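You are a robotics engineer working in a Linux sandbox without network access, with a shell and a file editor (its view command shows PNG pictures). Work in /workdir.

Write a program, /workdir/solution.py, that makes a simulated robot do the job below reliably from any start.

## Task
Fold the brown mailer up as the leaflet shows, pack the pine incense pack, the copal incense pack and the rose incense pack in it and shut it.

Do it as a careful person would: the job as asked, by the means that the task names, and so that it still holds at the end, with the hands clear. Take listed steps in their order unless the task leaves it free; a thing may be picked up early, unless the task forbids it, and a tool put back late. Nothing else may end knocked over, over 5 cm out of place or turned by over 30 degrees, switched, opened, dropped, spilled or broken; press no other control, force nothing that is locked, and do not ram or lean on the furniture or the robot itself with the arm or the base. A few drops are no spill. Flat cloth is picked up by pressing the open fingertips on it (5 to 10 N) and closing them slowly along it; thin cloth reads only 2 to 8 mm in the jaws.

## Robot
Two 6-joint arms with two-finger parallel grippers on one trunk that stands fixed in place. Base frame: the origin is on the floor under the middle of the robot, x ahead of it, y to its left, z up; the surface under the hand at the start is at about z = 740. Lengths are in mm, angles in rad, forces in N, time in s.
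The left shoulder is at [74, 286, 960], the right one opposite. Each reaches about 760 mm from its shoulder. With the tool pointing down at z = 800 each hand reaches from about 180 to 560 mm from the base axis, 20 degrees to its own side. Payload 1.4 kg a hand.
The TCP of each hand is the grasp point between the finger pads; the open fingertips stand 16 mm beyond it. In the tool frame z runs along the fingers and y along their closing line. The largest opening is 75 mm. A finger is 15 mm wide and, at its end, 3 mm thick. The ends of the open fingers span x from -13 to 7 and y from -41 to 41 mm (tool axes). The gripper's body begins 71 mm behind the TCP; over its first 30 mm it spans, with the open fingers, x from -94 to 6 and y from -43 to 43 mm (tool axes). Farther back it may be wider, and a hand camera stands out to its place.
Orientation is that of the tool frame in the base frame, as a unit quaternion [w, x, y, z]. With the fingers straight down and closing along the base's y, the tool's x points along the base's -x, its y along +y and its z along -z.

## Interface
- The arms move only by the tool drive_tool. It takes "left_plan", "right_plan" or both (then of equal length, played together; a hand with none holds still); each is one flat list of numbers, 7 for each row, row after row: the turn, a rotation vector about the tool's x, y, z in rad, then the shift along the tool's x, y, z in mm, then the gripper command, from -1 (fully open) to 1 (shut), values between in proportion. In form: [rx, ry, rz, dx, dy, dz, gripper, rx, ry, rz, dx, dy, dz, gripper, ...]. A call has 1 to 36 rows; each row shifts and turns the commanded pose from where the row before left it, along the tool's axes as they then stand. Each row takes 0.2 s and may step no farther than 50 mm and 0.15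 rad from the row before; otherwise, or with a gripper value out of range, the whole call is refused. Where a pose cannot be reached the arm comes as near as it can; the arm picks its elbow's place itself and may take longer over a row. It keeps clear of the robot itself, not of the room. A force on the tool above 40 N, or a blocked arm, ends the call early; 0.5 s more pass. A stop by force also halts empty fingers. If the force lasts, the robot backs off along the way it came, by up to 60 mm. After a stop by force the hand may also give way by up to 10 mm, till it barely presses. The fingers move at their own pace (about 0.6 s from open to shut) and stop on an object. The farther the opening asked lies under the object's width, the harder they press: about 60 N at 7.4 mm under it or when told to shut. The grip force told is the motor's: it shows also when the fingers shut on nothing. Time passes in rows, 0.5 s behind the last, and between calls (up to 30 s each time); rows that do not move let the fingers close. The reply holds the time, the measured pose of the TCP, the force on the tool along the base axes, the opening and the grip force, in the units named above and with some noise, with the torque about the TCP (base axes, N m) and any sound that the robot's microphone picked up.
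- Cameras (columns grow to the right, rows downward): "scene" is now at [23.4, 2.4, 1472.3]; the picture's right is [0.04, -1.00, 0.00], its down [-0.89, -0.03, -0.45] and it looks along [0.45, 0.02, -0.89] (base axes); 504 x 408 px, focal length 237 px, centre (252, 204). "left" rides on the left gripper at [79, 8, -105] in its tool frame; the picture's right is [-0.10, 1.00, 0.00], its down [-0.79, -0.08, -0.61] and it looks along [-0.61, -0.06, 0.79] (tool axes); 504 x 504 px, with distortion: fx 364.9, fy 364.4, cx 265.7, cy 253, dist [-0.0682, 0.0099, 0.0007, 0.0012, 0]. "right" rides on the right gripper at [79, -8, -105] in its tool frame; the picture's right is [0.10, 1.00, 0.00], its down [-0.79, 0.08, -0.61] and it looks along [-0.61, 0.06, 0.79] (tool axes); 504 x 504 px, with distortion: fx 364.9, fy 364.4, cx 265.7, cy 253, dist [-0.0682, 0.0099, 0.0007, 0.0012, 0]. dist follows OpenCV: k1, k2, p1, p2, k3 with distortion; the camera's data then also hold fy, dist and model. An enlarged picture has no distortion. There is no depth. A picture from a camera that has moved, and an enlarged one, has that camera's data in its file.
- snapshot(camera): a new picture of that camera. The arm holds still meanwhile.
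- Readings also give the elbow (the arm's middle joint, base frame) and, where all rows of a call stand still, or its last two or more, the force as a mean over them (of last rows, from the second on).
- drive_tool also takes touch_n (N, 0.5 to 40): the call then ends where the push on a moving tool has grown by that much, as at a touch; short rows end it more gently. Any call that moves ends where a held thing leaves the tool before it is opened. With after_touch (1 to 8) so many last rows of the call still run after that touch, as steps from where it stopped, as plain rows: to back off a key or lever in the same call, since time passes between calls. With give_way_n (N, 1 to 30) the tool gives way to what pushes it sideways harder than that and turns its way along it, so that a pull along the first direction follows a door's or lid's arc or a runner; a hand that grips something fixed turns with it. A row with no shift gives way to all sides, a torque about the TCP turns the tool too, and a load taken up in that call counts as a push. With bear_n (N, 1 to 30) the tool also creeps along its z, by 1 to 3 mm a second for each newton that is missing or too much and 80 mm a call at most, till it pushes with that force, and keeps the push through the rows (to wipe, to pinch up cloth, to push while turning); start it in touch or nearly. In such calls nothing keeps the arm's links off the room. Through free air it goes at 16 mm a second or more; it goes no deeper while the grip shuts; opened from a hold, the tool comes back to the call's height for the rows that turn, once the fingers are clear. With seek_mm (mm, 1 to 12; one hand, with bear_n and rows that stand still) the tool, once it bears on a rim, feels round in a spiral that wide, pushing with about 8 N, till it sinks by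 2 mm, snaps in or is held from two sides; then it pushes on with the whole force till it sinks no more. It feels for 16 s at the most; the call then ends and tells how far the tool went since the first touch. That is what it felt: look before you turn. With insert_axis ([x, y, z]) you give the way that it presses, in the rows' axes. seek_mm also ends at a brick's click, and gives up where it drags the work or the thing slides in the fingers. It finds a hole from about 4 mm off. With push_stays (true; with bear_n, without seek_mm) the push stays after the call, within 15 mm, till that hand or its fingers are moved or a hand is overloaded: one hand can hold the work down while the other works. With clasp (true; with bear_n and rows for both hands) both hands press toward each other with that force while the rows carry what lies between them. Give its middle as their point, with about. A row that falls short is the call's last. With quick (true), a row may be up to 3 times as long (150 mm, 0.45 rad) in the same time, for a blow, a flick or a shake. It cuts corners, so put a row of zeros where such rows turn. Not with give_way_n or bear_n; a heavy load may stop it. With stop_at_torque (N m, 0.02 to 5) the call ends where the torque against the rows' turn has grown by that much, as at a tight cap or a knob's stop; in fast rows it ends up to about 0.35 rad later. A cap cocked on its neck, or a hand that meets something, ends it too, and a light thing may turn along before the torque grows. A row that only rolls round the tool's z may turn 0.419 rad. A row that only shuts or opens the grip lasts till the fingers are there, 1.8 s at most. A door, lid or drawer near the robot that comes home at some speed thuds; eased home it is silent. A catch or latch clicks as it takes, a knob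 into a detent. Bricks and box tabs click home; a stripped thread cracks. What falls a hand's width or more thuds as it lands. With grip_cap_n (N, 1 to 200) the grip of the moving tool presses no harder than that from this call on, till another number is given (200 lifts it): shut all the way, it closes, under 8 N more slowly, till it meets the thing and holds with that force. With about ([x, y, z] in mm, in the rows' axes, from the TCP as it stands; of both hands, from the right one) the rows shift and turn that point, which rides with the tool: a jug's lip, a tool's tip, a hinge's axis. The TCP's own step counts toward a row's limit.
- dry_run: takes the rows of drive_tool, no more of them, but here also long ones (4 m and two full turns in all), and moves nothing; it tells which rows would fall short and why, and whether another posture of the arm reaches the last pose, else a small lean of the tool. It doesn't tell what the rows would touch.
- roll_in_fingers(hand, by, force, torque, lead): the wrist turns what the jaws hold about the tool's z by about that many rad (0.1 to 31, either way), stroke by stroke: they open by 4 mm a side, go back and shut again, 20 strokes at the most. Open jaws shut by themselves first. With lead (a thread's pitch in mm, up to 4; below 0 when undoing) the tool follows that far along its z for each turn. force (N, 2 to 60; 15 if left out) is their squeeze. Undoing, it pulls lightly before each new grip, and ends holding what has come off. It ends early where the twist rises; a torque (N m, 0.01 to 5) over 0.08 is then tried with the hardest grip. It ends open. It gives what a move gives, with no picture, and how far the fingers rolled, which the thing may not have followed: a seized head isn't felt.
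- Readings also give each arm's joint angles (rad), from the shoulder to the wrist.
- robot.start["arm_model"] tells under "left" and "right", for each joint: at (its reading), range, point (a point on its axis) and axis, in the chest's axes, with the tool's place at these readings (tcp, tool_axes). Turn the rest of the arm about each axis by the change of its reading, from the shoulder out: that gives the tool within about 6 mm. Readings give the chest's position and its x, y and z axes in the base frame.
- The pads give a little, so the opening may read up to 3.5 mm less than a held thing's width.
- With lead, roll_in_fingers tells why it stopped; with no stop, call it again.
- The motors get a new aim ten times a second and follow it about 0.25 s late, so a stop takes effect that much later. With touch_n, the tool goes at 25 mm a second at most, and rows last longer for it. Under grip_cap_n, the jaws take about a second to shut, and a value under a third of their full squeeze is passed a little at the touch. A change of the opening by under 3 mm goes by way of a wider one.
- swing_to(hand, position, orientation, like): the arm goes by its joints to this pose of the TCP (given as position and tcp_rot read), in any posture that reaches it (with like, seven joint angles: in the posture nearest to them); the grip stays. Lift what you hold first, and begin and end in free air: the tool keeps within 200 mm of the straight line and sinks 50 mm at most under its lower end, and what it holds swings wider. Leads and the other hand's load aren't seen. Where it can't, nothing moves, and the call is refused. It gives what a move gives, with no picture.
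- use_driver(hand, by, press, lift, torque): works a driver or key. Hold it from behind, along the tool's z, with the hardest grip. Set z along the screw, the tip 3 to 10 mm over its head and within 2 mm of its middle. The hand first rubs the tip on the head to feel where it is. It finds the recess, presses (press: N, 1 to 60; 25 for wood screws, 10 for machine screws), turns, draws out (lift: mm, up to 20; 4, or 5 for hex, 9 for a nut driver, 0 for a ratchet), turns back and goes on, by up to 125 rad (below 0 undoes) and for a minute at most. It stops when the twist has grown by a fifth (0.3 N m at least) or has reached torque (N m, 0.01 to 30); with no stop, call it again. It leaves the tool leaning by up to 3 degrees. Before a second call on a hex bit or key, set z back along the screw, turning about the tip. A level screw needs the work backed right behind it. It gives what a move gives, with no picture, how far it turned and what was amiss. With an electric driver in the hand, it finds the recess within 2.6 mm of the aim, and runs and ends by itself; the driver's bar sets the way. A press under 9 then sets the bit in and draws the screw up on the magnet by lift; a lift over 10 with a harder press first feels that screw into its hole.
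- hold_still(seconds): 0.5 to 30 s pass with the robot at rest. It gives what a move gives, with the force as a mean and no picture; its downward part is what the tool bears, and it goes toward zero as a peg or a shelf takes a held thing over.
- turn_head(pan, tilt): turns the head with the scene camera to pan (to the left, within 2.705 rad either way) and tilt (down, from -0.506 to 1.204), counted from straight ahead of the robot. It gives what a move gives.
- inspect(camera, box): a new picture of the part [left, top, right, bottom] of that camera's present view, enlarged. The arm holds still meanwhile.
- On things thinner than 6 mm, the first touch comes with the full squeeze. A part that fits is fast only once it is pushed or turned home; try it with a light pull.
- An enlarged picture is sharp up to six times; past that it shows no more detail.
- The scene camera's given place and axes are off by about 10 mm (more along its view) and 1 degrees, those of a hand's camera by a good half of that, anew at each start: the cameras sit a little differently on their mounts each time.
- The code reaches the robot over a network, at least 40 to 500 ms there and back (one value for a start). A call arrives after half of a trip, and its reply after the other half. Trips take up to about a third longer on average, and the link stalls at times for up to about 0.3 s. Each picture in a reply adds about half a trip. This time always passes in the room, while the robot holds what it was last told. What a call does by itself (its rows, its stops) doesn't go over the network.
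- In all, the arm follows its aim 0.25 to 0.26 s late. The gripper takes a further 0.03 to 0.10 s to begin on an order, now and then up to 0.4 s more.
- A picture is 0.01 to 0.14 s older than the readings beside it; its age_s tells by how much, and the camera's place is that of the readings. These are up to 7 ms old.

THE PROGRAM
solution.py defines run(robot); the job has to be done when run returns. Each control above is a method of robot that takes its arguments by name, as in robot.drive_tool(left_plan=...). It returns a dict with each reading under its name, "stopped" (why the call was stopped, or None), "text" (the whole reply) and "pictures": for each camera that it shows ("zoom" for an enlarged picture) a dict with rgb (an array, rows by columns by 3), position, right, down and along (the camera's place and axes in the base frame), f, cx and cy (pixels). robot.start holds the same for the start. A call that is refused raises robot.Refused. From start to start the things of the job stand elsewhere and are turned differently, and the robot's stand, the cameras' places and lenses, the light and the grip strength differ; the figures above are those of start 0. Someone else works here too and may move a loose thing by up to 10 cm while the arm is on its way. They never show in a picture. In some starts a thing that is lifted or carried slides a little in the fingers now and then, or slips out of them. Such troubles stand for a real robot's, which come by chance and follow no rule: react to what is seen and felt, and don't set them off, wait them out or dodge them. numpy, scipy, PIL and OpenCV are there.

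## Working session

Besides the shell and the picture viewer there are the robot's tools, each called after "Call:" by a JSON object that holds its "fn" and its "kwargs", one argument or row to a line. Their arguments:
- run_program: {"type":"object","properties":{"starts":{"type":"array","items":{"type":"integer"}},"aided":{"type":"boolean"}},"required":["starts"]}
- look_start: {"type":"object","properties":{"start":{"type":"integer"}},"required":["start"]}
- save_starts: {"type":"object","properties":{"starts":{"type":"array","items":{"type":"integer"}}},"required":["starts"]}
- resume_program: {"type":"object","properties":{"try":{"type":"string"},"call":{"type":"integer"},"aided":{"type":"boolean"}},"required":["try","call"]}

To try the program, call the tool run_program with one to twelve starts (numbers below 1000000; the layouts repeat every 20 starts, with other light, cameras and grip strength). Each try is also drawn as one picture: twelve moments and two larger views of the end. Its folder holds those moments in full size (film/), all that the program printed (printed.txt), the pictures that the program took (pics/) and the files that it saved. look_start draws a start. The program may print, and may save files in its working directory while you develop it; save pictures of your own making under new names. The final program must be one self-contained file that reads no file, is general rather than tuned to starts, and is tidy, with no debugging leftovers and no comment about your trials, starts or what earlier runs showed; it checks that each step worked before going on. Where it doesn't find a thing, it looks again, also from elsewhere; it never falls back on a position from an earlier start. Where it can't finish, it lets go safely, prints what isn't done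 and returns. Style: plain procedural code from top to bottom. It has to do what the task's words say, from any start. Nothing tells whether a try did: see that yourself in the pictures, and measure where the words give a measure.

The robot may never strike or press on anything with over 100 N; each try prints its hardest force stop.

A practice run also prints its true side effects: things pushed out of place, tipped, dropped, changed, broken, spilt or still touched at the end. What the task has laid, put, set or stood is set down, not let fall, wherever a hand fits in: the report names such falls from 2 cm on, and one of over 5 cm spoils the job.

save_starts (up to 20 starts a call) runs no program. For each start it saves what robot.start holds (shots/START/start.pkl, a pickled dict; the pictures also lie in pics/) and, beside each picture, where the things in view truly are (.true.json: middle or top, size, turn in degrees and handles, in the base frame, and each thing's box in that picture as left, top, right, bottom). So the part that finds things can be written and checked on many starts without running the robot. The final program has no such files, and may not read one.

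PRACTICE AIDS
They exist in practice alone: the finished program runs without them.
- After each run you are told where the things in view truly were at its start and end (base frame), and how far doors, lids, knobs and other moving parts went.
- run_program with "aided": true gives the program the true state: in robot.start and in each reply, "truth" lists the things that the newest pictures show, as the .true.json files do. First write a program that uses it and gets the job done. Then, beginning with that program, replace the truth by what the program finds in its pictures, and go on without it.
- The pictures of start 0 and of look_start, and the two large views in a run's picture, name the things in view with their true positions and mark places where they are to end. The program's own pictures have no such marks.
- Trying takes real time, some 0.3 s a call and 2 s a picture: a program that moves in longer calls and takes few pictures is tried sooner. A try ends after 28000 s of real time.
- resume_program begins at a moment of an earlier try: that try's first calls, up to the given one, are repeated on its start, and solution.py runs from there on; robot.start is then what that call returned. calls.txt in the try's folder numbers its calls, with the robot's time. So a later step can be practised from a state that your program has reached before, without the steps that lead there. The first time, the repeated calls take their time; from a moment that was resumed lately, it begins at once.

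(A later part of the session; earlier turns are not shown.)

```bash
cd /workdir; cat dl.sh; ./dl.sh 077_start137 | cut -c1-220 | tail -80
```

```text
#!/bin/bash
# dl.sh RUN [from-pattern]
sed -E 's/ (L|R)(fe|be|i|o|t)=[0-9.]+//g; s/np.float64//g' runs/$1/debug.txt | sed -n "/${2:-.}/,\$p" | cut -c1-170
   pinch gap 43.8 B=47.0 F=57.2 Li=-1.0 Rt=-1.5 | 389 -59 742 yaw -93 tilt 0
   locate [-0.6  9.  -0.7] {'back': 50, 'lid': -4} missed 0.000
   true Li=-1.0 Rt=-1.4 | 389 -53 742 yaw -93 tilt 0 | mine [378.5 -51.5  -2.9]
== raising the left side 539s call 295
   landed -4.6
   landed -3.0
   landed -1.9
   landed -1.0
   load 1.01 lead 0.5
   load 1.05 lead 3.0
   load 0.89 lead 5.5
   load 0.21 lead 8.0
   pinch gap 70.7 B=46.8 F=57.1 Rt=-1.4 | 389 -52 742 yaw -93 tilt 0
   pinch gap 46.9 B=46.8 F=57.1 Li=-1.1 Rt=-1.4 | 389 -51 742 yaw -93 tilt 0
   locate [-0.1  9.  -0.7] {'back': 49, 'lid': -5} missed 0.000
   true Li=-1.0 Rt=-1.3 | 389 -44 742 yaw -94 tilt 0 | mine [378.4 -42.6  -3.6]
== raising the left side 574s call 311
   landed -4.2
   landed -2.5
   landed -1.8
   landed -1.3
   load 1.05 lead 0.5
   load 1.00 lead 3.0
   load 0.90 lead 5.5
   load 0.05 lead 8.0
   pinch gap 71.0 B=46.8 F=56.9 Rt=-1.3 | 389 -43 742 yaw -94 tilt 0
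   pinch gap 47.2 B=46.8 F=56.9 Li=-0.9 Rt=-1.3 | 389 -43 742 yaw -94 tilt 0
   locate [ 0.5  6.4 -0.5] {'back': 50, 'lid': -5} missed 0.000
   true Li=-0.9 Rt=-1.3 | 389 -38 742 yaw -94 tilt 0 | mine [378.9 -36.1  -4.1]
== raising the left side 608s call 327
   landed -4.7
   landed -3.0
   landed -2.7
   landed -1.6
   load 1.16 lead 0.5
   load 0.99 lead 3.0
   load 0.88 lead 5.5
   load 0.38 lead 8.0
   pinch gap 68.2 B=46.9 F=56.8 Rt=-1.3 | 389 -36 742 yaw -94 tilt 0
   pinch gap 42.3 B=46.9 F=56.8 Li=-0.8 Rt=-1.3 | 389 -35 742 yaw -94 tilt 0
   locate [-0.2  7.4 -0.6] {'back': 49, 'lid': -5} missed 0.000
   true Li=-0.8 Rt=-1.3 | 389 -30 742 yaw -95 tilt 0 | mine [378.8 -28.8  -4.7]
== raising the left side 642s call 343
   landed -5.3
   landed -3.9
   landed -3.1
   landed 0.3
   load 1.03 lead 0.5
   load 0.99 lead 3.0
   load 0.89 lead 5.5
   load 0.21 lead 8.0
   pinch gap 71.0 B=46.6 F=56.7 Rt=-1.2 | 389 -27 742 yaw -95 tilt 0
   pinch gap 47.2 B=46.6 F=56.7 Li=-0.9 Rt=-1.2 | 389 -26 742 yaw -95 tilt 0
   locate [-0.   8.9 -0.8] {'back': 49, 'lid': -5} missed 0.000
   true Li=-0.9 Rt=-1.2 | 389 -21 742 yaw -96 tilt 0 | mine [378.7 -19.9  -5.5]
== raising the left side 676s call 359
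   landed -5.7
   landed -4.4
   landed -2.7
   landed -2.7
   load 1.03 lead 0.5
   load 0.90 lead 3.0
   load 0.91 lead 5.5
   load 0.69 lead 8.0
   pinch gap 58.4 B=46.5 F=56.6 Rt=-1.2 | 389 -20 742 yaw -96 tilt 0
   pinch gap 0.0 B=46.3 F=56.5 Rt=-1.2 | 389 -11 742 yaw -97 tilt 0
   locate [-0.   9.5 -0.7] {'back': 49, 'lid': -5} missed 0.000
   true Rt=-1.2 | 389 -12 742 yaw -96 tilt 0 | mine [378.7 -10.4  -6.1]
== raising the left side 713s call 375
   landed -6.7
   landed -3.5
   landed 0.2
   load 1.00 lead 0.5
   load 0.97 lead 3.0
   load 0.67 lead 5.5
   load 0.02 lead 7.5
   pinch gap 54.9 B=46.1 F=56.5 Rt=-1.2 | 389 -7 742 yaw -96 tilt 0
   locate [-2.1 13.9  0.1] {'back': 48, 'lid': -5} missed 0.000
   true Rt=-1.1 | 387 2 742 yaw -96 tilt 0 | mine [376.7   3.5  -6.1]
FAILED raising the left side didn't succeed ([('raising the left side', 712.8)], ['fold_walls:1988', 'repeat:1909'])
```

```bash
cd /workdir && cat src/f_fold.py
```

```text
# ---------------------------------------------------------------- folding: shared means
# Places and directions are written for the left side and mirrored for the right.

CREASE_STIFFNESS = 0.064
PINCH_PRESS = 24.0
HOLD_PRESS = 24.0
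ASLANT = 329.0, 49.0
STRAIGHT = 376.0
TURNED = vec(385, 5, 110)
PACKING = vec(384, 0, -4)


def mirrored(side, point):
    return vec(*point) * (1, SIDE[side], 1)


def mirrored_axes(side, R):
    return frame(mirrored(side, R[:, 2]), mirrored(side, R[:, 0]))


def leaning(side, lean, towards, camera):
    """Tool axes of a hand that leans from upright towards a compass direction (0: the lid, 90: its own side),
    with the camera towards another."""
    return frame(-mirrored(side, (sin(lean) * cos(towards), sin(lean) * sin(towards), cos(lean))),
                 mirrored(side, (cos(camera), sin(camera), 0)))


def box_goal(rig, tip, R, gap=0.0, force=NO_FORCE):
    spin = rz(rig["box"][2])
    return in_room(rig["box"], tip), spin @ R, gap, spin @ force


def tip_in_box(rig, hand):
    return in_box(rig["box"], tip_pose(rig, hand)[0])


def set_after(angle):
    """The angle to which a crease springs back from a fold."""
    return float(np.clip(min(0.66 * angle - 12, 0.5 * angle - 2), 0, 71))


def crease_moment(name, rest, angle):
    """What it takes (N mm) to hold a crease that rests at one angle at another."""
    _, crease, outward, outline = PANELS[name]
    ends = [p @ vec(outward[1], outward[0]) for p in np.array(outline) if abs((p - crease) @ outward) < 0.1]
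    return CREASE_STIFFNESS * np.ptp(ends) * max(angle - max(rest, set_after(angle)), 0)


def above(goal, height):
    """The same pose without force, drawn back along the fingers until it is this high over the table."""
    tip, R, gap, _ = goal
    return tip - R[:, 2] * (TABLE + height - tip[2]) / -R[2, 2], R, gap, NO_FORCE


def lifted(goal, height):
    return vec(*goal[0][:2], TABLE + height), goal[1], goal[2], NO_FORCE


def behind_lid(rig, hand):
    """While the blank lies aslant, its raised lid stands between the left hand's side and the floor."""
    return hand == "left" and 20 < rig["box"][2] < 80 and rig["folds"]["back"] > 25


def hold_down(rig, hand, point, R, press=HOLD_PRESS, hover=14, level=CARD):
    """Pin the mailer to the table with shut fingertips."""
    goal = box_goal(rig, (*point, level + 3), R)
    travel(rig, **{hand: lifted(goal, 190 if behind_lid(rig, hand) else max(min(110, rig["goal"][hand][0][2] - TABLE), level + 45))})
    drive(rig, **{hand: [lifted(goal, level - CARD + hover)]})
    settle(rig, hand)
    rig["hold"] = hand, goal, press
    drive(rig, 70, **{hand: [goal, holding(rig, NO_FORCE)]})


def holding(rig, push):
    """The holding hand's goal while the other hand pushes the mailer with this force."""
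    _, (tip, R, gap, _), press = rig["hold"]
    return tip, R, gap, vec(-0.7 * push[0], -0.7 * push[1], -press)


def drive_held(rig, speed, hand, path, **options):
    return drive(rig, speed, **options, **{hand: path, rig["hold"][0]: [holding(rig, goal[3]) for goal in path]})


def let_go(rig, height=110):
    hand, goal, _ = rig.pop("hold")
    free = goal[0], goal[1], 0.0, NO_FORCE
    drive(rig, 150, **{hand: [goal, free, moved(rig, hand, free, (0, 0, 14)), lifted(free, 190 if behind_lid(rig, hand) else height)]})


def stand_aside(rig, *hands):
    """The hands go out of the head camera's way, turning only once they are past the lid."""
    near = {hand: 170 - SIDE[hand] * in_box(rig["box"], rig["goal"][hand][0])[1] for hand in hands or SIDE}
    if max(near.values()) > 40 and rig["folds"]["back"] > 70 and abs(rig["box"][2]) < 30:
        drive(rig, 220, **{hand: [moved(rig, hand, rig["goal"][hand], (0, max(way, 0), 0))] for hand, way in near.items()})
    travel(rig, **{hand: (vec(330, rig["box"][1] / 2 + 340 * SIDE[hand], 900 + 40 * behind_lid(rig, hand)), rx(-20 * SIDE[hand]) @ DOWN, rig["goal"][hand][2], NO_FORCE)
                   for hand in near})


def slide(rig, target):
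    """Two fingertips on the table, set in notches of the blank's outline, take it along to a place (x, y, turn).

    The hands lean away from their shoulders as far as they reach, because then the tips neither dig in nor jump."""
    start = rig["box"]
    forwards = in_box(start, in_room(target, (0, -158, 0)))[0] > 0
    notches = {"left": vec(123, 134, 0), "right": vec(-55 if forwards else 55, -162, 0)}
    if in_room(start, notches["right"])[0] < 215:
        notches["right"], target = vec(123, -134, 0), (start + target) / 2

    def place(share):
        return start + (target - start) * (share ** (1.5 if target[0] > start[0] else 0.7), share, share)

    def tip_goal(hand, tilt, share, height=0, press=0, pull=0):
        tip = in_room(place(share), notches[hand] + (0, 0, height))
        ahead = in_room(place(share), notches[hand]) - in_room(place(max(share - 0.1, 0)), notches[hand])
        R = turn(np.cross((0, 0, 1), tip - shoulder(hand)), tilt) @ rz(place(share)[2] / 2) @ leaning(hand, 9, 90, 90)
        return tip, R, 0.0, pull * ahead / max(np.linalg.norm(ahead), 0.7) - (0, 0, press)

    tilts = {hand: [next((tilt for tilt in range(24, -40, -3) if reachable(hand, tip_goal(hand, tilt, share), 0.28)), 24)
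                    for share in (0, 0.5, 1)] for hand in SIDE}

    def both(*stages):
        return {hand: [tip_goal(hand, np.interp(stage[0], (0, 0.5, 1), tilt), *stage) for stage in stages] for hand, tilt in tilts.items()}

    travel(rig, **{hand: path[0] for hand, path in both((0, 80)).items()})
    drive(rig, 160, **both((0, 12)))
    settle(rig, *SIDE)
    drive(rig, 24, **both((0, 0, 2.5)))
    DEBUG("   table", [tip_in_box(rig, hand) for hand in SIDE], notches["right"])
    drive(rig, 60, **both(*[(share, 0, 2.8, 2.4) for share in np.linspace(0.05, 1, 8)]))
    for _ in range(3):
        lags = {hand: (rig["goal"][hand][0] - tip_pose(rig, hand)[0]) * (1, 1, 0) for hand in SIDE}
        DEBUG("   slide", start, target, tilts, [tip_pose(rig, hand)[0] - rig["goal"][hand][0] for hand in SIDE], live(rig))
        if max(np.linalg.norm(lag) for lag in lags.values()) < 6:
            break
        drive(rig, 60, **{hand: [(*rig["goal"][hand][:3], rig["goal"][hand][3] + np.clip(0.11 * lag, -2, 2))] for hand, lag in lags.items()})
    rig["box"] = np.array(target, float)
    stood = {hand: (*tip_pose(rig, hand), 0.0, NO_FORCE) for hand in SIDE}
    drive(rig, 110, **{hand: [goal, moved(rig, hand, goal, (0, 6, 12)), moved(rig, hand, goal, (0, 14, 80))] for hand, goal in stood.items()})


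def pinch_up(rig, side, name, edge, outward, camera, lean, roll, squeeze):
    """Raise a flat flap: one fingertip pins its crease, the other pinches its edge, and the hand rolls; tells if the pinch held."""
    out, span, wide, lead = vec(*outward, 0), 69.0, 73.0, 0.5
    upright = frame(-vec(*vec(*camera) * sin(lean), cos(lean)), (*camera, 0))
    away = rz(rig["box"][2]) @ mirrored(side, out)

    def rolled(angle, gap, press, rise=0, inwards=0):
        spin = turn(np.cross(out, (0, 0, 1)), angle + lead)
        inner = vec(*edge, CARD + rise) - out * (wide - 3.5 if angle < 0 else span - 1)
        return box_goal(rig, mirrored(side, inner + spin @ out * (gap or span - 3) / 2),
                        mirrored_axes(side, spin @ upright), gap, mirrored(side, -inwards * out - (0, 0, press)))

    over = rolled(-2.5, wide, 0)
    travel(rig, **{side: above(over, 60)})
    drive(rig, **{side: [above(over, 9)]})
    settle(rig, side)
    for retry in range(4):
        drive(rig, 70, **{side: [over, above(over, 9)] * (retry > 0) + [over, rolled(-2.5, wide, PINCH_PRESS)]})
        miss = (tip_pose(rig, side)[0] - over[0]) @ away
        DEBUG("   landed %.1f" % miss)
        if -1 < miss < 4.5:
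            break
        rig["trim"][side] = rig["trim"][side] - 0.8 * (miss - 1.5) * away
    # The inner fingertip has to bear its share, or it slides when the jaws shut; the wrist's torque tells.
    for _ in range(4):
        drive(rig, 70, pause=1, **{side: [rolled(-2.5, wide, PINCH_PRESS, 0, 4)]})
        outer_load = np.cross(away, (0, 0, 1)) @ rig["read"][side + "_ft_torque"]
        DEBUG("   load %.2f lead %.1f" % (outer_load, lead))
        if -0.5 < outer_load < 0.55:
            break
        lead += np.clip(3.5 * (outer_load - 0.1), -2, 2.5)
    angles = np.linspace(4, roll, 7)
    grip(rig, side, 0.0, squeeze)
    for part in (angles[:3], angles[3:], ()):
        gap = rig["read"][side + "_opening"]
        DEBUG("   pinch gap", gap, live(rig))
        if gap < span - 11:
            tip, R = tip_pose(rig, side)
            drive(rig, 140, cap=200, **{side: [above((tip, R, min(gap + 8, wide), NO_FORCE), tip[2] - TABLE + 12), above(over, 100)]})
            return False
        if len(part):
            drive(rig, 55, **{side: [rolled(a, 0.0, PINCH_PRESS - 4) for a in part]})
    rest = rig["folds"][name] = set_after(roll)
    drive(rig, 140, **{side: [rolled((roll + rest) / 2, 0.0, PINCH_PRESS - 2), rolled(rest, 0.0, 10)]})
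    grip(rig, side, 75.0)
    last = rolled(rest, 75.0, 0, 2)
    drive(rig, 140, cap=200, **{side: [last, above(last, 100)]})
    return True


def push_goal(rig, folds, name, spot, R, moment, lever, riding=(0, 0), clear=0.0):
    """Where shut fingertips push a panel at a flat spot, and with what force.

    While the panel lies flatter than riding[1] degrees its edge, at spot, rides on the fingers riding[0] behind their tips."""
    outward, normal = panel_directions(folds, name)
    back, face = panel_directions(dict(folds, **{name: max(folds[name], riding[1])}), name)
    stand_off = CARD / 2 + clear + 6.3 * abs(face @ R[:, 0]) + 2.7 * abs(face @ R[:, 1])
    tip = on_panel(folds, name, (*spot, CARD / 2)) - riding[0] * back - stand_off * face
    return box_goal(rig, tip, R, 0.0, 0.7 * moment / lever * normal)


def push_fold(rig, hand, name, goal_at, target, corrections=3):
    """Push a panel round to the target angle and ease it back; goal_at gives the hand's goal for an angle and a moment."""
    rest = rig["folds"][name]
    path = [goal_at(a, crease_moment(name, rest, a)) for a in np.linspace(rest, target, int((target - rest) / 12) + 2)]
    drive_held(rig, 90, hand, path)
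    goal, normal = path[-1], unit(path[-1][0] - goal_at(target - 2, crease_moment(name, rest, target))[0])
    for _ in range(corrections):
        short = (goal[0] - tip_pose(rig, hand)[0]) @ normal
        DEBUG("   push", name, "short %.1f" % short, "miss", in_box(rig["box"], goal[0]) - tip_in_box(rig, hand), rig["read"][hand + "_force"], goal[3])
        if short < 3:
            break
        goal = (*goal[:3], goal[3] + normal * min(0.3 * short, 3))
        drive_held(rig, 90, hand, [goal])
    PEEK(rig, hand)
    rest = max(rest, set_after(target))
    angles = np.linspace(target, rest - 7, int((target - rest) / 15) + 2)[1:]
    drive_held(rig, 160, hand, [goal_at(a, 0.6 * crease_moment(name, rest, a)) for a in angles])
    rig["folds"][name] = rest


def moved(rig, side, goal, step):
    """A goal without force, shifted by a step in the mailer's axes."""
    return goal[0] + rz(rig["box"][2]) @ mirrored(side, step), goal[1], goal[2], NO_FORCE


# ---------------------------------------------------------------- folding the tray

def lift_strip(rig, side):
    return pinch_up(rig, side, side + " inner", (-26, 260), (0, 1), (-1, 0), 14, 48, 10)


def lift_front(rig):
    hand = "left" if rig["box"][1] > -12 else "right"
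    return pinch_up(rig, hand, "front", (-118.5, -60 * SIDE[hand]), (-1, 0), (0, 1), 12, 40, 14)


def lid_corner_goal(rig, side, angle, moment):
    """Shut fingertips under the lid as it carries the back wall along: at its far corner, where there is most room,
    then nearer to the wall, so that the lid itself bends less."""
    u, v = np.interp(angle, (50, 92), (211, 145)), np.interp(angle, (30, 85), (84, -50))
    folds = dict(rig["folds"], back=angle, lid=moment * (u - 118.7) / (u - 47.5) / 18)
    return push_goal(rig, folds, "lid", (u, v * SIDE[side]), leaning(side, np.interp(angle, (6, 28), (58, 75)), 50, 130),
                     moment, u - 50, clear=np.interp(angle, (25, 80), (7, 2)))


def reach_under_lid(rig, side, angle):
    start = lid_corner_goal(rig, side, angle, 0)
    outside = moved(rig, side, start, (30, 42, 4))
    travel(rig, **{side: lifted(outside, max(110, outside[0][2] - TABLE))})
    drive(rig, 160, **{side: [moved(rig, side, outside, (0, 0, 10))]})
    settle(rig, side)
    drive(rig, 80, **{side: [outside, start]})


def push_lid_up(rig, side, target):
    for _ in range(2):
        push_fold(rig, side, "back", lambda angle, moment: lid_corner_goal(rig, side, angle, moment), target, 0)
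    drive(rig, 200, **{side: [moved(rig, side, rig["goal"][side], (40, 75, 0))]})


def lift_back(rig):
    """Pressing the raised front wall flat tips the blank, so that the other hand gets under the lid and pushes it up."""
    angle = max(rig["folds"]["back"], 7.0)
    if angle < 12:
        hold_down(rig, "right", (-90, -30), leaning("right", 24, 110, 120), 8, 28)
        reach_under_lid(rig, "left", angle); PEEK(rig, 0)
        let_go(rig, 40)
    hold_down(rig, "right", (-9, -88), leaning("right", 43, 140, 130), 19, 24)
    if angle >= 12:
        reach_under_lid(rig, "left", angle)
    rig["folds"]["back"] = angle
    push_lid_up(rig, "left", 114)
    let_go(rig)


def push_front(rig, side, target):
    """One push on the front wall from outside, as deep under its edge as the fingers get."""
    depth = min(71 * sin(rig["folds"]["front"]) - 3, 26)

    def goal_at(angle, moment):
        return push_goal(rig, dict(rig["folds"], front=angle), "front", (-118.5, -74), ry(-13) @ rz(-90) @ DOWN, moment / 2,
                         71 - depth * (angle > 64), (depth, 64))

    outside = moved(rig, side, goal_at(rig["folds"]["front"], 0), (-8 - 0.45 * depth, 0, 0))
    travel(rig, **{side: lifted(outside, 100)})
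    drive(rig, 140, **{side: [moved(rig, side, outside, (0, 0, 14))]})
    settle(rig, side)
    drive(rig, 80, **{side: [outside]})
    push_fold(rig, side, "front", goal_at, target)
    outside = moved(rig, side, rig["goal"][side], (-10, 0, 0))
    drive(rig, 200, **{side: [outside, lifted(outside, 100)]})


def push_ear(rig, side, wall, target):
    """Turn an ear in, from under its edge."""
    name, end = "%s %s ear" % (side, wall), {"front": -1, "back": 1}[wall]
    R = leaning(side, 46, 109, 160) if wall == "back" else leaning(side, 38, 82, 186)

    def goal_at(angle, moment):
        return push_goal(rig, dict(rig["folds"], **{name: angle}), name, (end * 89, 153 * SIDE[side]), R, moment,
                         43 - 16 * (angle > 50), (16, 50))

    start = goal_at(rig["folds"][name], 0)
    outside = moved(rig, side, start, (0, 26, 0))
    travel(rig, **{side: lifted(outside, 110)})
    drive(rig, 160, **{side: [outside]})
    settle(rig, side)
    drive(rig, 90, **{side: [start]})
    push_fold(rig, side, name, goal_at, target)
    outside = moved(rig, side, rig["goal"][side], (0, 22, 5))
    drive(rig, 200, **{side: [outside, above(outside, 110)]})


# The roll of a side wall: the folds of outer wall, top and inner wall; how far from its crease one fingertip touches
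# the inner wall; the hand's lean and opening; the force that it exerts (inwards, upwards).
ROLL = np.array([
    (0, 0, 8, 51, 36, 0, 0, 0), (12, 4, 22, 48, 40, 0, 0.3, 0.6), (30, 8, 36, 48, 47, 20, 0.8, 0.7),
    (46, 9, 40, 52, 53, 75, 1.2, 0.3), (62, 10, 45, 55, 55, 75, 1.5, -0.5), (74, 14, 56, 56, 48, 75, 1.2, -1.5),
    (80, 20, 72, 56, 33, 68, 1.3, -2.8), (83, 26, 86, 55, 26, 59, 1.3, -3.2), (85, 32, 100, 53, 15, 46, 1, -3),
    (88, 42, 113, 50, 3, 28, 0, -1), (90, 70, 107, 48, 0, 12, 0, 0)])
# Seating the rolled wall with the palm: the jaws' opening, the push and the hand's tilt.
SEATING = ((8.8, 20, 14), (8.8, 26, 14), (8.8, 31, 14), (13, 31, 14), (8.8, 31, 17), (13, 33, 12), (7.5, 33, 14), (13, 34, 17), (8.8, 34, 11))


def roll_goal(rig, side, outer, top, inner, reach, lean, gap, inwards, upwards):
    folds = dict(rig["folds"], **{side + " outer": outer, side + " top": top, side + " inner": inner})
    R = rx(-lean * SIDE[side]) @ DOWN
    touch = on_panel(folds, side + " inner", (-31, (191.1 + reach) * SIDE[side], -2.5 * (outer + top + inner < 140)))
    return box_goal(rig, touch + R[:, 1] * SIDE[side] * gap / 2, R, gap, mirrored(side, (0, -inwards, upwards))), folds


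def roll_side(rig, side):
    """Raise the outer wall and roll the inner one over the ears until its tab clicks into the floor."""
    path = [roll_goal(rig, side, *row)[0] for row in ROLL]
    outside = moved(rig, side, lifted(path[0], 7), (0, 28, 0))
    travel(rig, **{side: lifted(outside, 70)})
    drive(rig, 140, **{side: [lifted(outside, 14)]})
    settle(rig, side)
    drive(rig, 70, **{side: [outside, path[0]]})
    drive_held(rig, 70, side, path[1:])
    DEBUG("   roll miss", in_box(rig["box"], path[-1][0]) - tip_in_box(rig, side), live(rig))

    def seated(height, gap, press, tilt=14):
        return box_goal(rig, mirrored(side, (-32, 110, height)), ry(tilt) @ DOWN, gap, vec(0, 0, -press))

    clicks = rig["clicks"]
    drive_held(rig, 70, side, [seated(26, 8.8, 0), seated(7, 8.8, 10)])
    for gap, press, tilt in SEATING:
        drive_held(rig, 60, side, [seated(7, gap, press, tilt)], pause=1)
        DEBUG("   press", press, tip_in_box(rig, side), rig["read"][side + "_force"], live(rig))
        if rig["clicks"] > clicks and press > 20 and gap < 9:
            break
    rig["folds"].update({"%s %s" % (side, name): 90.0 for name in ("outer", "top", "inner", "front ear", "back ear")})
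    drive_held(rig, 120, side, [seated(12, 8.8, 0), seated(16, 26, 0), seated(40, 26, 0, 0), seated(110, 26, 0, -10)])
    return rig["clicks"] > clicks


def front_grip(rig, inner=-47.5, gap=0.0, force=NO_FORCE):
    """Upright jaws astride the front wall, the inner fingertip on the floor, the camera towards the wall's nearer end."""
    return box_goal(rig, (inner - gap / 2, rig["along"], CARD + 2), frame((0, 0, -1), (0, rig["along"], 0)), gap, vec(*force))


def keep_front(rig, hand):
    """The hand has the front wall in its jaws: it tells where the mailer is and holds it from now on."""
    drive(rig, 100, pause=1, **{hand: [front_grip(rig, force=(0, 0, -14))]})
    tip, R = tip_pose(rig, hand)
    spin = np.degrees(rotvec(R @ rig["goal"][hand][1].T)[2])
    rig["box"] = vec(*(tip + rz(spin) @ (in_room(rig["box"], (0, 0, 0)) - rig["goal"][hand][0]))[:2], rig["box"][2] + spin)
    DEBUG("   box", rig["box"], rig["read"][hand + "_opening"], live(rig))
    rig["hold"] = hand, front_grip(rig), 20


def square_front(rig):
    """Shut the right jaws on the leaning front wall, so that its ears snap under the side walls' tops."""
    rig["along"] = -20
    over = front_grip(rig, -36, 72.0)
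    travel(rig, right=lifted(over, 100))
    settle(rig, "right")
    drive(rig, 110, right=[over, front_grip(rig, -36, 72.0, (0, 0, -8))])
    drive(rig, 35, cap=200, right=[front_grip(rig, -42, 40.0, (-1, 0, -12)), front_grip(rig, -45, 22.0, (-2, 0, -18))])
    for twist, press in ((5, 25), (8, 29), (11, 32), (13, 32)):
        drive(rig, 45, pause=2, right=[front_grip(rig, force=(-twist, 0, -press))])
        tilt = np.degrees(np.arcsin((tip_pose(rig, "right")[1][:, 2] @ rz(rig["box"][2]))[0]))
        DEBUG("   square", twist, "tilt %.1f" % tilt, tip_in_box(rig, "right"), rig["read"]["right_opening"], live(rig))
        if tilt < 3 and 1 < rig["read"]["right_opening"] < 5:
            break
    else:
        raise Stopped("the front wall didn't snap upright")
    rig["folds"]["front"] = 90.0
    keep_front(rig, "right")


def prop_lid(rig):
    """Push the lid up as far as the back wall goes easily; its ears keep it there, and the tray no longer tips backwards."""
    rest = rig["folds"]["back"]
    reach_under_lid(rig, "left", rest - 5)
    drive_held(rig, 90, "left", [lid_corner_goal(rig, "left", angle, crease_moment("back", rest, angle)) for angle in np.linspace(rest, 78, 5)])
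    PEEK(rig, 0)
    drive(rig, 200, left=[moved(rig, "left", rig["goal"]["left"], (45, 10, 0)), moved(rig, "left", rig["goal"]["left"], (90, 75, 0))])
    PEEK(rig, 0)
    rig["folds"]["back"] = 72.0


def open_on_front(rig):
    return front_grip(rig, -33.5, min(28.0 + 90 * cos(rig["folds"]["front"]), 75.0))


def take_front(rig, hand, along=20):
    rig["along"] = along
    over = open_on_front(rig)
    travel(rig, **{hand: lifted(over, 100)})
    settle(rig, hand)
    drive(rig, 130, **{hand: [lifted(over, 12)]})
    drive(rig, 45, **{hand: [lifted(over, 5), lifted(front_grip(rig, -42, 10.0), 5)]})
    if not 1 < grip(rig, hand, 0.0) < 9:
        raise Stopped("the front wall isn't in the jaws")
    keep_front(rig, hand)


def leave_front(rig):
    """The outer finger gives way, so that the wall's spring doesn't shift the mailer."""
    hand, goal, _ = rig.pop("hold")
    over = open_on_front(rig)
    drive(rig, 80, pause=1, **{hand: [goal, lifted(front_grip(rig, -46, over[2]), 7)]})
    drive(rig, 130, **{hand: [lifted(over, 30), lifted(over, 110)]})


def carry(rig, *places):
    """Carry the mailer by its front wall through some places (x, y, turn)."""
    hand, places = rig["hold"][0], (rig["box"], *places)
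    way = [lifted(front_grip(dict(rig, box=a + (b - a) * share)), CARD + 9) for a, b in zip(places, places[1:]) for share in np.linspace(0, 1, 7)]
    drive(rig, 110, **{hand: way})
    settle(rig, hand)
    rig["box"] = np.array(places[-1], float)
    keep_front(rig, hand)


def over_lid(rig, u, gap):
    """The left hand above the upright lid of the mailer that is turned to the left."""
    return in_room(rig["box"], (u, 10, 252)), ry(-24) @ DOWN, gap, NO_FORCE


def square_back(rig):
    """With the lid to the left, push the back wall upright until its ears snap under the side walls' tops."""
    def pusher(u, force=0):
        return box_goal(rig, (u, -5, 63), leaning("left", 82, 0, 90), 0.0, vec(-force, 0, 0))

    start = 62 + 63 / np.tan(np.radians(rig["folds"]["back"] - 6))
    behind = max(start + 70, 80 + 228 * cos(rig["folds"]["back"] - 6))
    travel(rig, left=lifted(pusher(behind), 130))
    drive(rig, 160, left=[lifted(pusher(behind - 20), 70), pusher(start + 10)])
    settle(rig, "left")
    drive(rig, 70, left=[pusher(start), pusher(68, 4)], right=[front_grip(rig, force=(0, 0, -28))])
    for force in (13, 18, 22, 26, 30):
        drive(rig, 70, pause=1, left=[pusher(54, force)], right=[front_grip(rig, force=(0.2 * force, 0, -28))])
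        width = (tip_in_box(rig, "left") - tip_in_box(rig, "right"))[0]
        DEBUG("   square", force, "width %.1f" % width, tip_in_box(rig, "left"), tip_in_box(rig, "right"), live(rig))
        if width < 96:
            break
    rig["folds"].update(back=90.0 if width < 96 else 76.0, front=83.0)
    drive(rig, 160, left=[pusher(56), pusher(90), lifted(pusher(130), 130)], right=[front_grip(rig, force=(0, 0, -14))])
```

View /workdir/runs/077_start140/film.png

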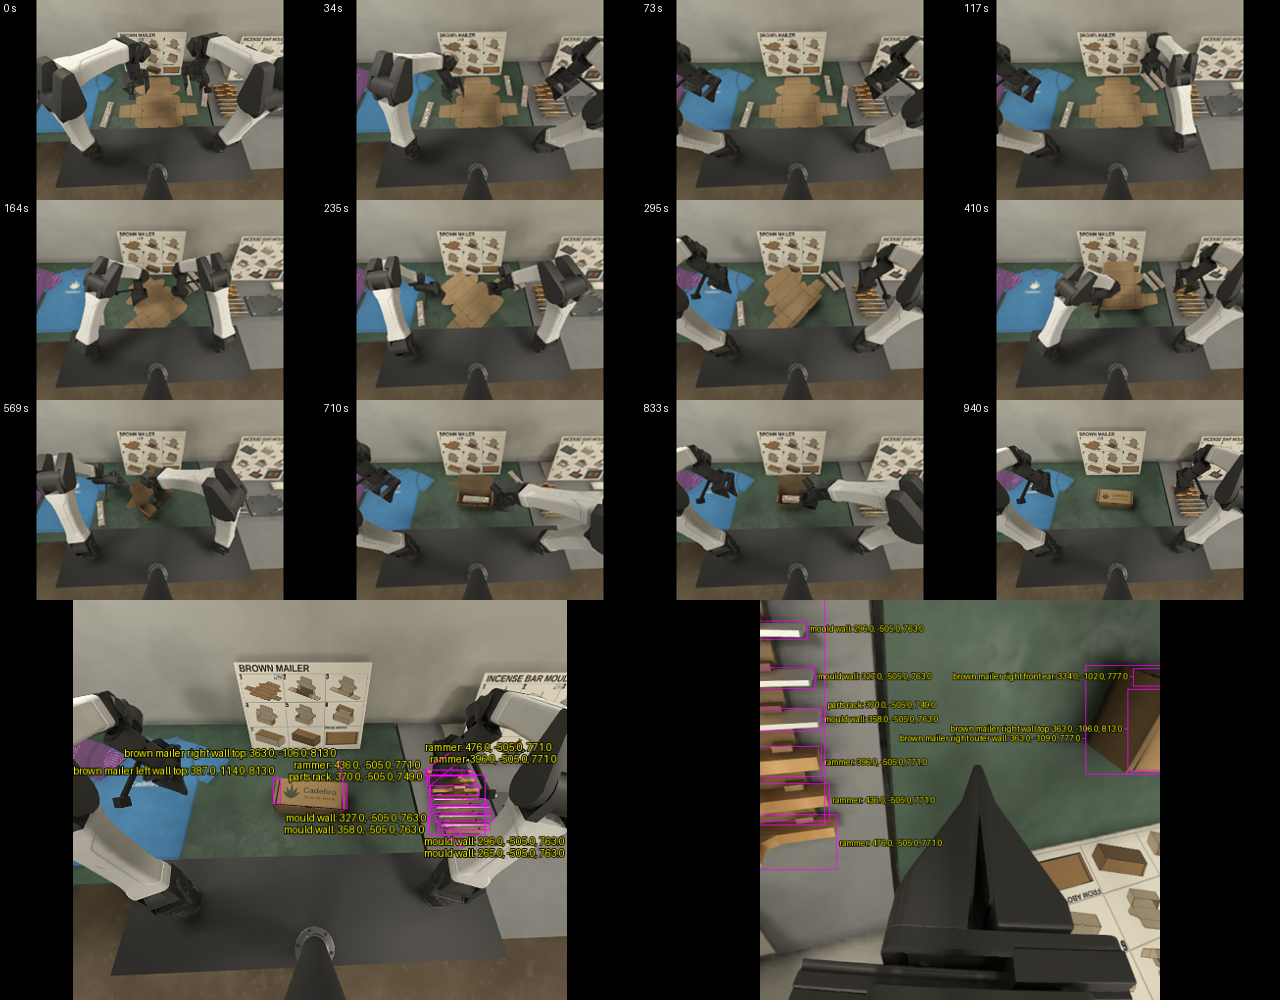

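```bash
cd /workdir && cat pu.py; cat lg.py; python3 pu.py runs/077_start*
```

```text
import pickle,sys,numpy as np,runpy,glob
G=runpy.run_path('solution.py'); np.set_printoptions(precision=1,suppress=True,linewidth=200)
rows=[]
for run in sys.argv[1:]:
    P=sorted(glob.glob(run+'/s[0-9]*.pkl'))
    if not P: continue
    rig=pickle.load(open(P[0],'rb'))[0]; L=pickle.load(open(run+'/log.pkl','rb'))
    for i,row in enumerate(L):
        k=row[0]
        if k.get('grip_cap_n') in (10,14) and i>2:
            h='left' if 'left_plan' in k else 'right'; g=row[3][h]
            if g[3][2]>-20: continue
            front=k['grip_cap_n']==14; S=G['rz'](row[4][2]); out=S@(np.array((-1,0,0.)) if front else np.array((0,G['SIDE'][h],0.))); ax=np.cross(out,(0,0,1))
            def st(j):
                p,R=G['tip_pose']({'cal':rig['cal'],'read':L[j][1]},h); r=L[j][1]
                return (p-g[0])@out,(p-g[0])[2],np.degrees(G['rotvec'](R@g[1].T))@ax,r[h+'_opening'],np.array(r[h+'_ft_torque'])@ax,r[h+'_force'][2]
            a,b,c=st(i-2),st(i-1),st(i); nxt=[L[j][1][h+'_opening'] for j in (i+1,i+2)] if c[3]>59 else [0,0]
            rows.append((front,h,run[-12:],a,b,c,nxt))
for f,h,run,a,b,c,n in sorted(rows,key=lambda r:(r[0],r[1],r[5][3])):
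    print('F' if f else 'S',h[0],run[-3:],'land %4.1f>%4.1f z %4.1f roll %4.1f tq %5.2f Fz %2.0f | gap %4.1f outer %5.1f inner %5.1f roll %4.1f z %4.1f| %2.0f %2.0f'%(a[0],b[0],b[1],b[2],b[4],b[5],c[3],c[0]+c[3]/2-b[0]-b[3]/2,c[0]-c[3]/2-b[0]+b[3]/2,c[2],c[1],*n), '' if n[1]>59 else 'FAIL')
import pickle,sys,numpy as np,runpy,glob
G=runpy.run_path('solution.py')
np.set_printoptions(precision=0,suppress=True,linewidth=200)
run=sys.argv[1]; a,b=float(sys.argv[2]),float(sys.argv[3])
rig=pickle.load(open(sorted(p for p in glob.glob('runs/%s/*.pkl'%run) if p.split('/')[-1] not in ('log.pkl','kept.pkl','true.pkl'))[0] if len(sys.argv)<5 else sys.argv[4],'rb'))[0]
for i,row in enumerate(pickle.load(open('runs/%s/log.pkl'%run,'rb'))):
    k,r,aim,goal=row[:4]; box=row[4] if len(row)>4 else rig['box']
    if not a<=r['time']<=b: continue
    o='%.1f'%r['time']; S=G['rz'](-box[2])
    for h in ('left','right'):
        if h+'_plan' in k:
            p,R=G['tip_pose']({'cal':rig['cal'],'read':r},h); g=goal[h]
            o+=' | %s n%d %s miss %s rot %s F %s gap %.0f'%(h[0],len(k[h+'_plan'])//7,G['in_box'](box,g[0]),S@(p-g[0]),S@np.degrees(G['rotvec'](R@g[1].T)),S@np.array(r[h+'_force']),r[h+'_opening'])
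    print(o.replace('. ',' ').replace('.]',']').replace('  ',' '),row[5] if len(row)>5 else '')
S l 137 land -3.3>-5.2 z -2.7 roll -4.8 tq  0.02 Fz 22 | gap 54.9 outer  -9.9 inner   8.0 roll -4.6 z -3.0|  0  0 FAIL
S l 137 land -5.0>-5.8 z -3.2 roll -5.5 tq  0.69 Fz 24 | gap 58.4 outer  -4.8 inner   9.2 roll -5.1 z -3.2|  0  0 FAIL
S l 145 land  1.2>-1.0 z  0.3 roll -0.0 tq -0.17 Fz 26 | gap 67.2 outer  -4.0 inner   2.2 roll -0.1 z  0.7| 67 65 
S l 140 land  1.3>-2.0 z  0.7 roll -0.2 tq  0.39 Fz 28 | gap 67.4 outer  -1.9 inner   4.0 roll -0.3 z  0.8| 67 65 
S l 137 land -4.5>-5.8 z -3.0 roll -5.5 tq  0.38 Fz 22 | gap 68.2 outer  -2.5 inner   2.4 roll -5.2 z -3.1| 42 73 
S l 141 land  3.3>-0.4 z  0.1 roll -0.1 tq  0.25 Fz 25 | gap 68.5 outer  -2.2 inner   2.3 roll -0.1 z  0.0| 67 65 
S l 127 land  1.8>-0.0 z -0.4 roll -0.0 tq  0.19 Fz 25 | gap 69.7 outer  -1.7 inner   1.8 roll -0.0 z -0.2| 67 64 
S l 143 land -1.1>-2.0 z -0.8 roll -1.4 tq -0.18 Fz 28 | gap 70.6 outer  -1.5 inner   0.4 roll -1.4 z -0.6| 70 65 
S l 145 land  0.4>-1.6 z -0.2 roll  0.0 tq -0.25 Fz 28 | gap 70.6 outer  -1.0 inner   0.9 roll  0.0 z  0.2| 48 73 
S l 159 land  1.4>-2.1 z -0.5 roll  0.2 tq  0.47 Fz 25 | gap 70.6 outer  -0.6 inner   1.0 roll  0.2 z -0.6| 68 65 
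S l 137 land -3.5>-5.3 z -3.3 roll -5.2 tq  0.05 Fz 22 | gap 70.7 outer  -1.0 inner   0.7 roll -5.2 z -3.4| 44 73 
S l 137 land -4.2>-5.9 z -3.4 roll -5.3 tq  0.21 Fz 23 | gap 70.7 outer  -0.8 inner   0.9 roll -5.3 z -3.4| 47 73 
S l 148 land  2.5> 0.5 z  0.5 roll  0.4 tq -0.09 Fz 26 | gap 70.8 outer  -0.9 inner   0.8 roll  0.4 z  0.3| 68 64 
S l 152 land -3.6>-3.3 z  0.5 roll  0.2 tq  0.48 Fz 26 | gap 70.9 outer  -0.3 inner   1.3 roll  0.2 z  0.5| 68 65 
S l 137 land -4.5>-6.6 z -3.4 roll -5.1 tq  0.05 Fz 23 | gap 71.0 outer  -1.1 inner   0.7 roll -5.1 z -3.4| 47 73 
S l 137 land -3.2>-4.8 z -3.4 roll -5.2 tq  0.21 Fz 23 | gap 71.0 outer  -0.9 inner   0.9 roll -5.2 z -3.4| 47 73 
S l 146 land  2.9> 1.4 z  0.9 roll  0.4 tq  0.36 Fz 26 | gap 71.1 outer  -0.7 inner   1.1 roll  0.3 z  0.9| 66 65 
S l 154 land  3.2> 2.0 z  2.9 roll  0.1 tq -0.28 Fz 29 | gap 71.3 outer  -0.8 inner   0.6 roll  0.1 z  3.1| 45 73 
S l 154 land  1.4> 0.4 z  4.6 roll -0.1 tq -0.28 Fz 29 | gap 71.3 outer  -0.7 inner   0.7 roll -0.1 z  3.7| 67 64 
S l 140 land  1.3>-1.1 z  0.6 roll -0.1 tq  0.51 Fz 27 | gap 71.4 outer  -1.4 inner   0.7 roll -0.1 z  0.9| 32 73 
S r 146 land  3.9> 2.0 z -1.6 roll -0.2 tq -0.00 Fz 23 | gap 63.7 outer  -6.1 inner   5.1 roll -0.3 z -1.7| 64 64 
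S r 137 land  2.9> 1.0 z  1.3 roll  2.3 tq -0.15 Fz 20 | gap 65.5 outer  -5.9 inner   3.1 roll  2.2 z  1.2| 55 15 FAIL
S r 140 land  3.0> 0.6 z -0.9 roll  0.0 tq  0.13 Fz 24 | gap 66.1 outer  -3.1 inner   3.5 roll -0.1 z -0.8| 65 65 
S r 137 land  1.6>-0.2 z -0.8 roll -0.2 tq  0.42 Fz 26 | gap 67.5 outer  -2.0 inner   4.0 roll -0.2 z -0.5| 67 64 
S r 152 land  2.3>-0.5 z  0.3 roll  0.1 tq  0.54 Fz 25 | gap 68.4 outer  -1.1 inner   2.9 roll  0.1 z  0.3| 67 65 
S r 141 land  3.8> 0.6 z -0.2 roll  0.1 tq  0.27 Fz 26 | gap 68.8 outer  -2.5 inner   3.5 roll  0.2 z -0.4| 66 65 
S r 137 land  3.7> 0.2 z -1.1 roll -0.1 tq  0.25 Fz 27 | gap 69.6 outer  -0.7 inner   2.8 roll -0.1 z -1.1| 43 73 
S r 148 land  1.2>-2.1 z -0.2 roll  0.1 tq  0.46 Fz 25 | gap 69.9 outer  -0.7 inner   3.6 roll  0.0 z -0.1| 68 65 
S r 137 land  1.5>-0.8 z -0.5 roll -0.1 tq  0.23 Fz 26 | gap 70.7 outer  -0.6 inner   1.1 roll -0.1 z -0.4| 37 72 
S r 137 land  2.1> 0.2 z -0.6 roll -0.2 tq  0.21 Fz 24 | gap 70.7 outer  -0.3 inner   1.4 roll -0.0 z -1.1| 46 74 
S r 145 land  0.5>-2.5 z -0.0 roll -0.1 tq  0.43 Fz 25 | gap 70.8 outer  -1.8 inner   2.4 roll -0.1 z -0.0| 69 65 
S r 127 land  1.1>-2.5 z -0.1 roll -0.2 tq  0.42 Fz 22 | gap 71.0 outer  -1.7 inner   2.1 roll -0.2 z -0.1| 67 64 
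S r 159 land  1.0>-1.9 z -0.7 roll  0.1 tq  0.30 Fz 26 | gap 71.0 outer  -1.7 inner   2.1 roll  0.1 z -0.6| 68 65 
S r 137 land  2.2> 0.2 z -0.4 roll -0.2 tq  0.16 Fz 24 | gap 71.4 outer  -1.0 inner   0.7 roll -0.0 z -0.5| 43 73 
S r 143 land  1.5>-1.1 z  0.7 roll  0.3 tq  0.55 Fz 28 | gap 71.5 outer  -1.1 inner   2.3 roll  0.2 z  0.8| 68 65 
S r 154 land -2.2>-4.6 z -1.7 roll -2.5 tq -0.05 Fz 23 | gap 71.6 outer  -1.8 inner   1.5 roll -2.5 z -1.7| 71 68 
S r 152 land  1.7> 0.1 z  0.3 roll  0.2 tq  0.10 Fz 25 | gap 72.6 outer  -1.1 inner   0.7 roll  0.2 z -0.3| 45 73 
S r 140 land  2.9> 0.2 z -0.8 roll  0.2 tq  0.08 Fz 24 | gap 73.1 outer  -0.7 inner   1.2 roll  0.2 z -0.9| 45 73 
F l 146 land -0.7>-5.2 z -3.8 roll -0.7 tq  0.26 Fz 23 | gap 56.0 outer  -2.7 inner  12.4 roll -1.0 z -3.6|  0  0 FAIL
F l 146 land  1.3>-3.3 z -4.0 roll -0.7 tq  0.40 Fz 22 | gap 57.2 outer  -3.7 inner  11.8 roll -0.9 z -3.0|  0  0 FAIL
F l 146 land -0.3>-4.0 z -2.8 roll -0.6 tq  0.27 Fz 23 | gap 65.5 outer  -3.8 inner   3.2 roll -0.7 z -4.0| 65 65 
F l 143 land  1.5>-1.1 z -2.0 roll -0.5 tq -0.07 Fz 24 | gap 66.0 outer  -4.8 inner   2.4 roll -0.6 z -1.9| 66 66 
F l 127 land -0.3>-2.2 z -2.7 roll -0.1 tq -0.05 Fz 24 | gap 66.4 outer  -2.9 inner   3.4 roll -0.3 z -2.6| 66 66 
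F l 141 land  0.9>-1.9 z -3.4 roll -0.1 tq -0.22 Fz 24 | gap 66.5 outer  -3.5 inner   2.8 roll -0.2 z -3.4| 66 66 
F l 148 land -0.5>-3.9 z -2.3 roll -0.6 tq  0.29 Fz 24 | gap 66.7 outer  -2.7 inner   4.0 roll -0.7 z -2.5| 66 66 
F l 145 land  0.6>-1.7 z -3.7 roll -0.2 tq  0.25 Fz 25 | gap 67.5 outer  -2.7 inner   2.9 roll -0.4 z -3.7| 67 67 
F l 154 land  0.5>-1.9 z  2.5 roll -0.4 tq -0.16 Fz 27 | gap 67.7 outer  -3.7 inner   1.7 roll -0.6 z  2.6| 68 67 
F r 142 land -0.7>-1.3 z -1.0 roll -1.5 tq -0.66 Fz 22 | gap  2.2 outer -61.3 inner   9.0 roll -6.4 z -0.1|  0  0 FAIL
F r 142 land -1.4>-1.2 z -0.2 roll -0.5 tq -0.28 Fz 21 | gap 58.5 outer  -8.2 inner   5.5 roll -1.0 z -0.1|  0  0 FAIL
F r 152 land  4.2> 1.4 z  0.7 roll -0.0 tq -0.30 Fz 23 | gap 64.7 outer  -5.4 inner   2.6 roll -0.2 z  0.6| 65 65 
F r 159 land  1.5>-0.5 z  0.2 roll -0.2 tq  0.31 Fz 23 | gap 66.2 outer  -2.8 inner   4.0 roll -0.3 z  0.4| 66 66 
F r 140 land  2.2> 0.0 z -0.8 roll -0.1 tq -0.49 Fz 24 | gap 66.6 outer  -4.0 inner   2.3 roll -0.3 z -0.7| 66 66 
F r 142 land  3.3> 0.2 z -0.1 roll -0.0 tq -0.21 Fz 27 | gap 67.0 outer  -4.0 inner   2.3 roll -0.3 z -0.1| 67 64 
F r 142 land -1.9>-1.9 z -0.4 roll -0.4 tq -0.16 Fz 25 | gap 67.0 outer  -2.3 inner   3.2 roll -0.7 z -0.6| 66 62 
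F r 137 land  1.6> 1.0 z  0.9 roll  1.7 tq -0.64 Fz 20 | gap 67.2 outer  -4.8 inner   0.4 roll  1.2 z  0.8| 67 67 
F r 142 land  3.8> 0.5 z  0.3 roll  0.1 tq -0.26 Fz 22 | gap 68.1 outer  -3.1 inner   1.7 roll -0.1 z  0.3| 67 62 
```

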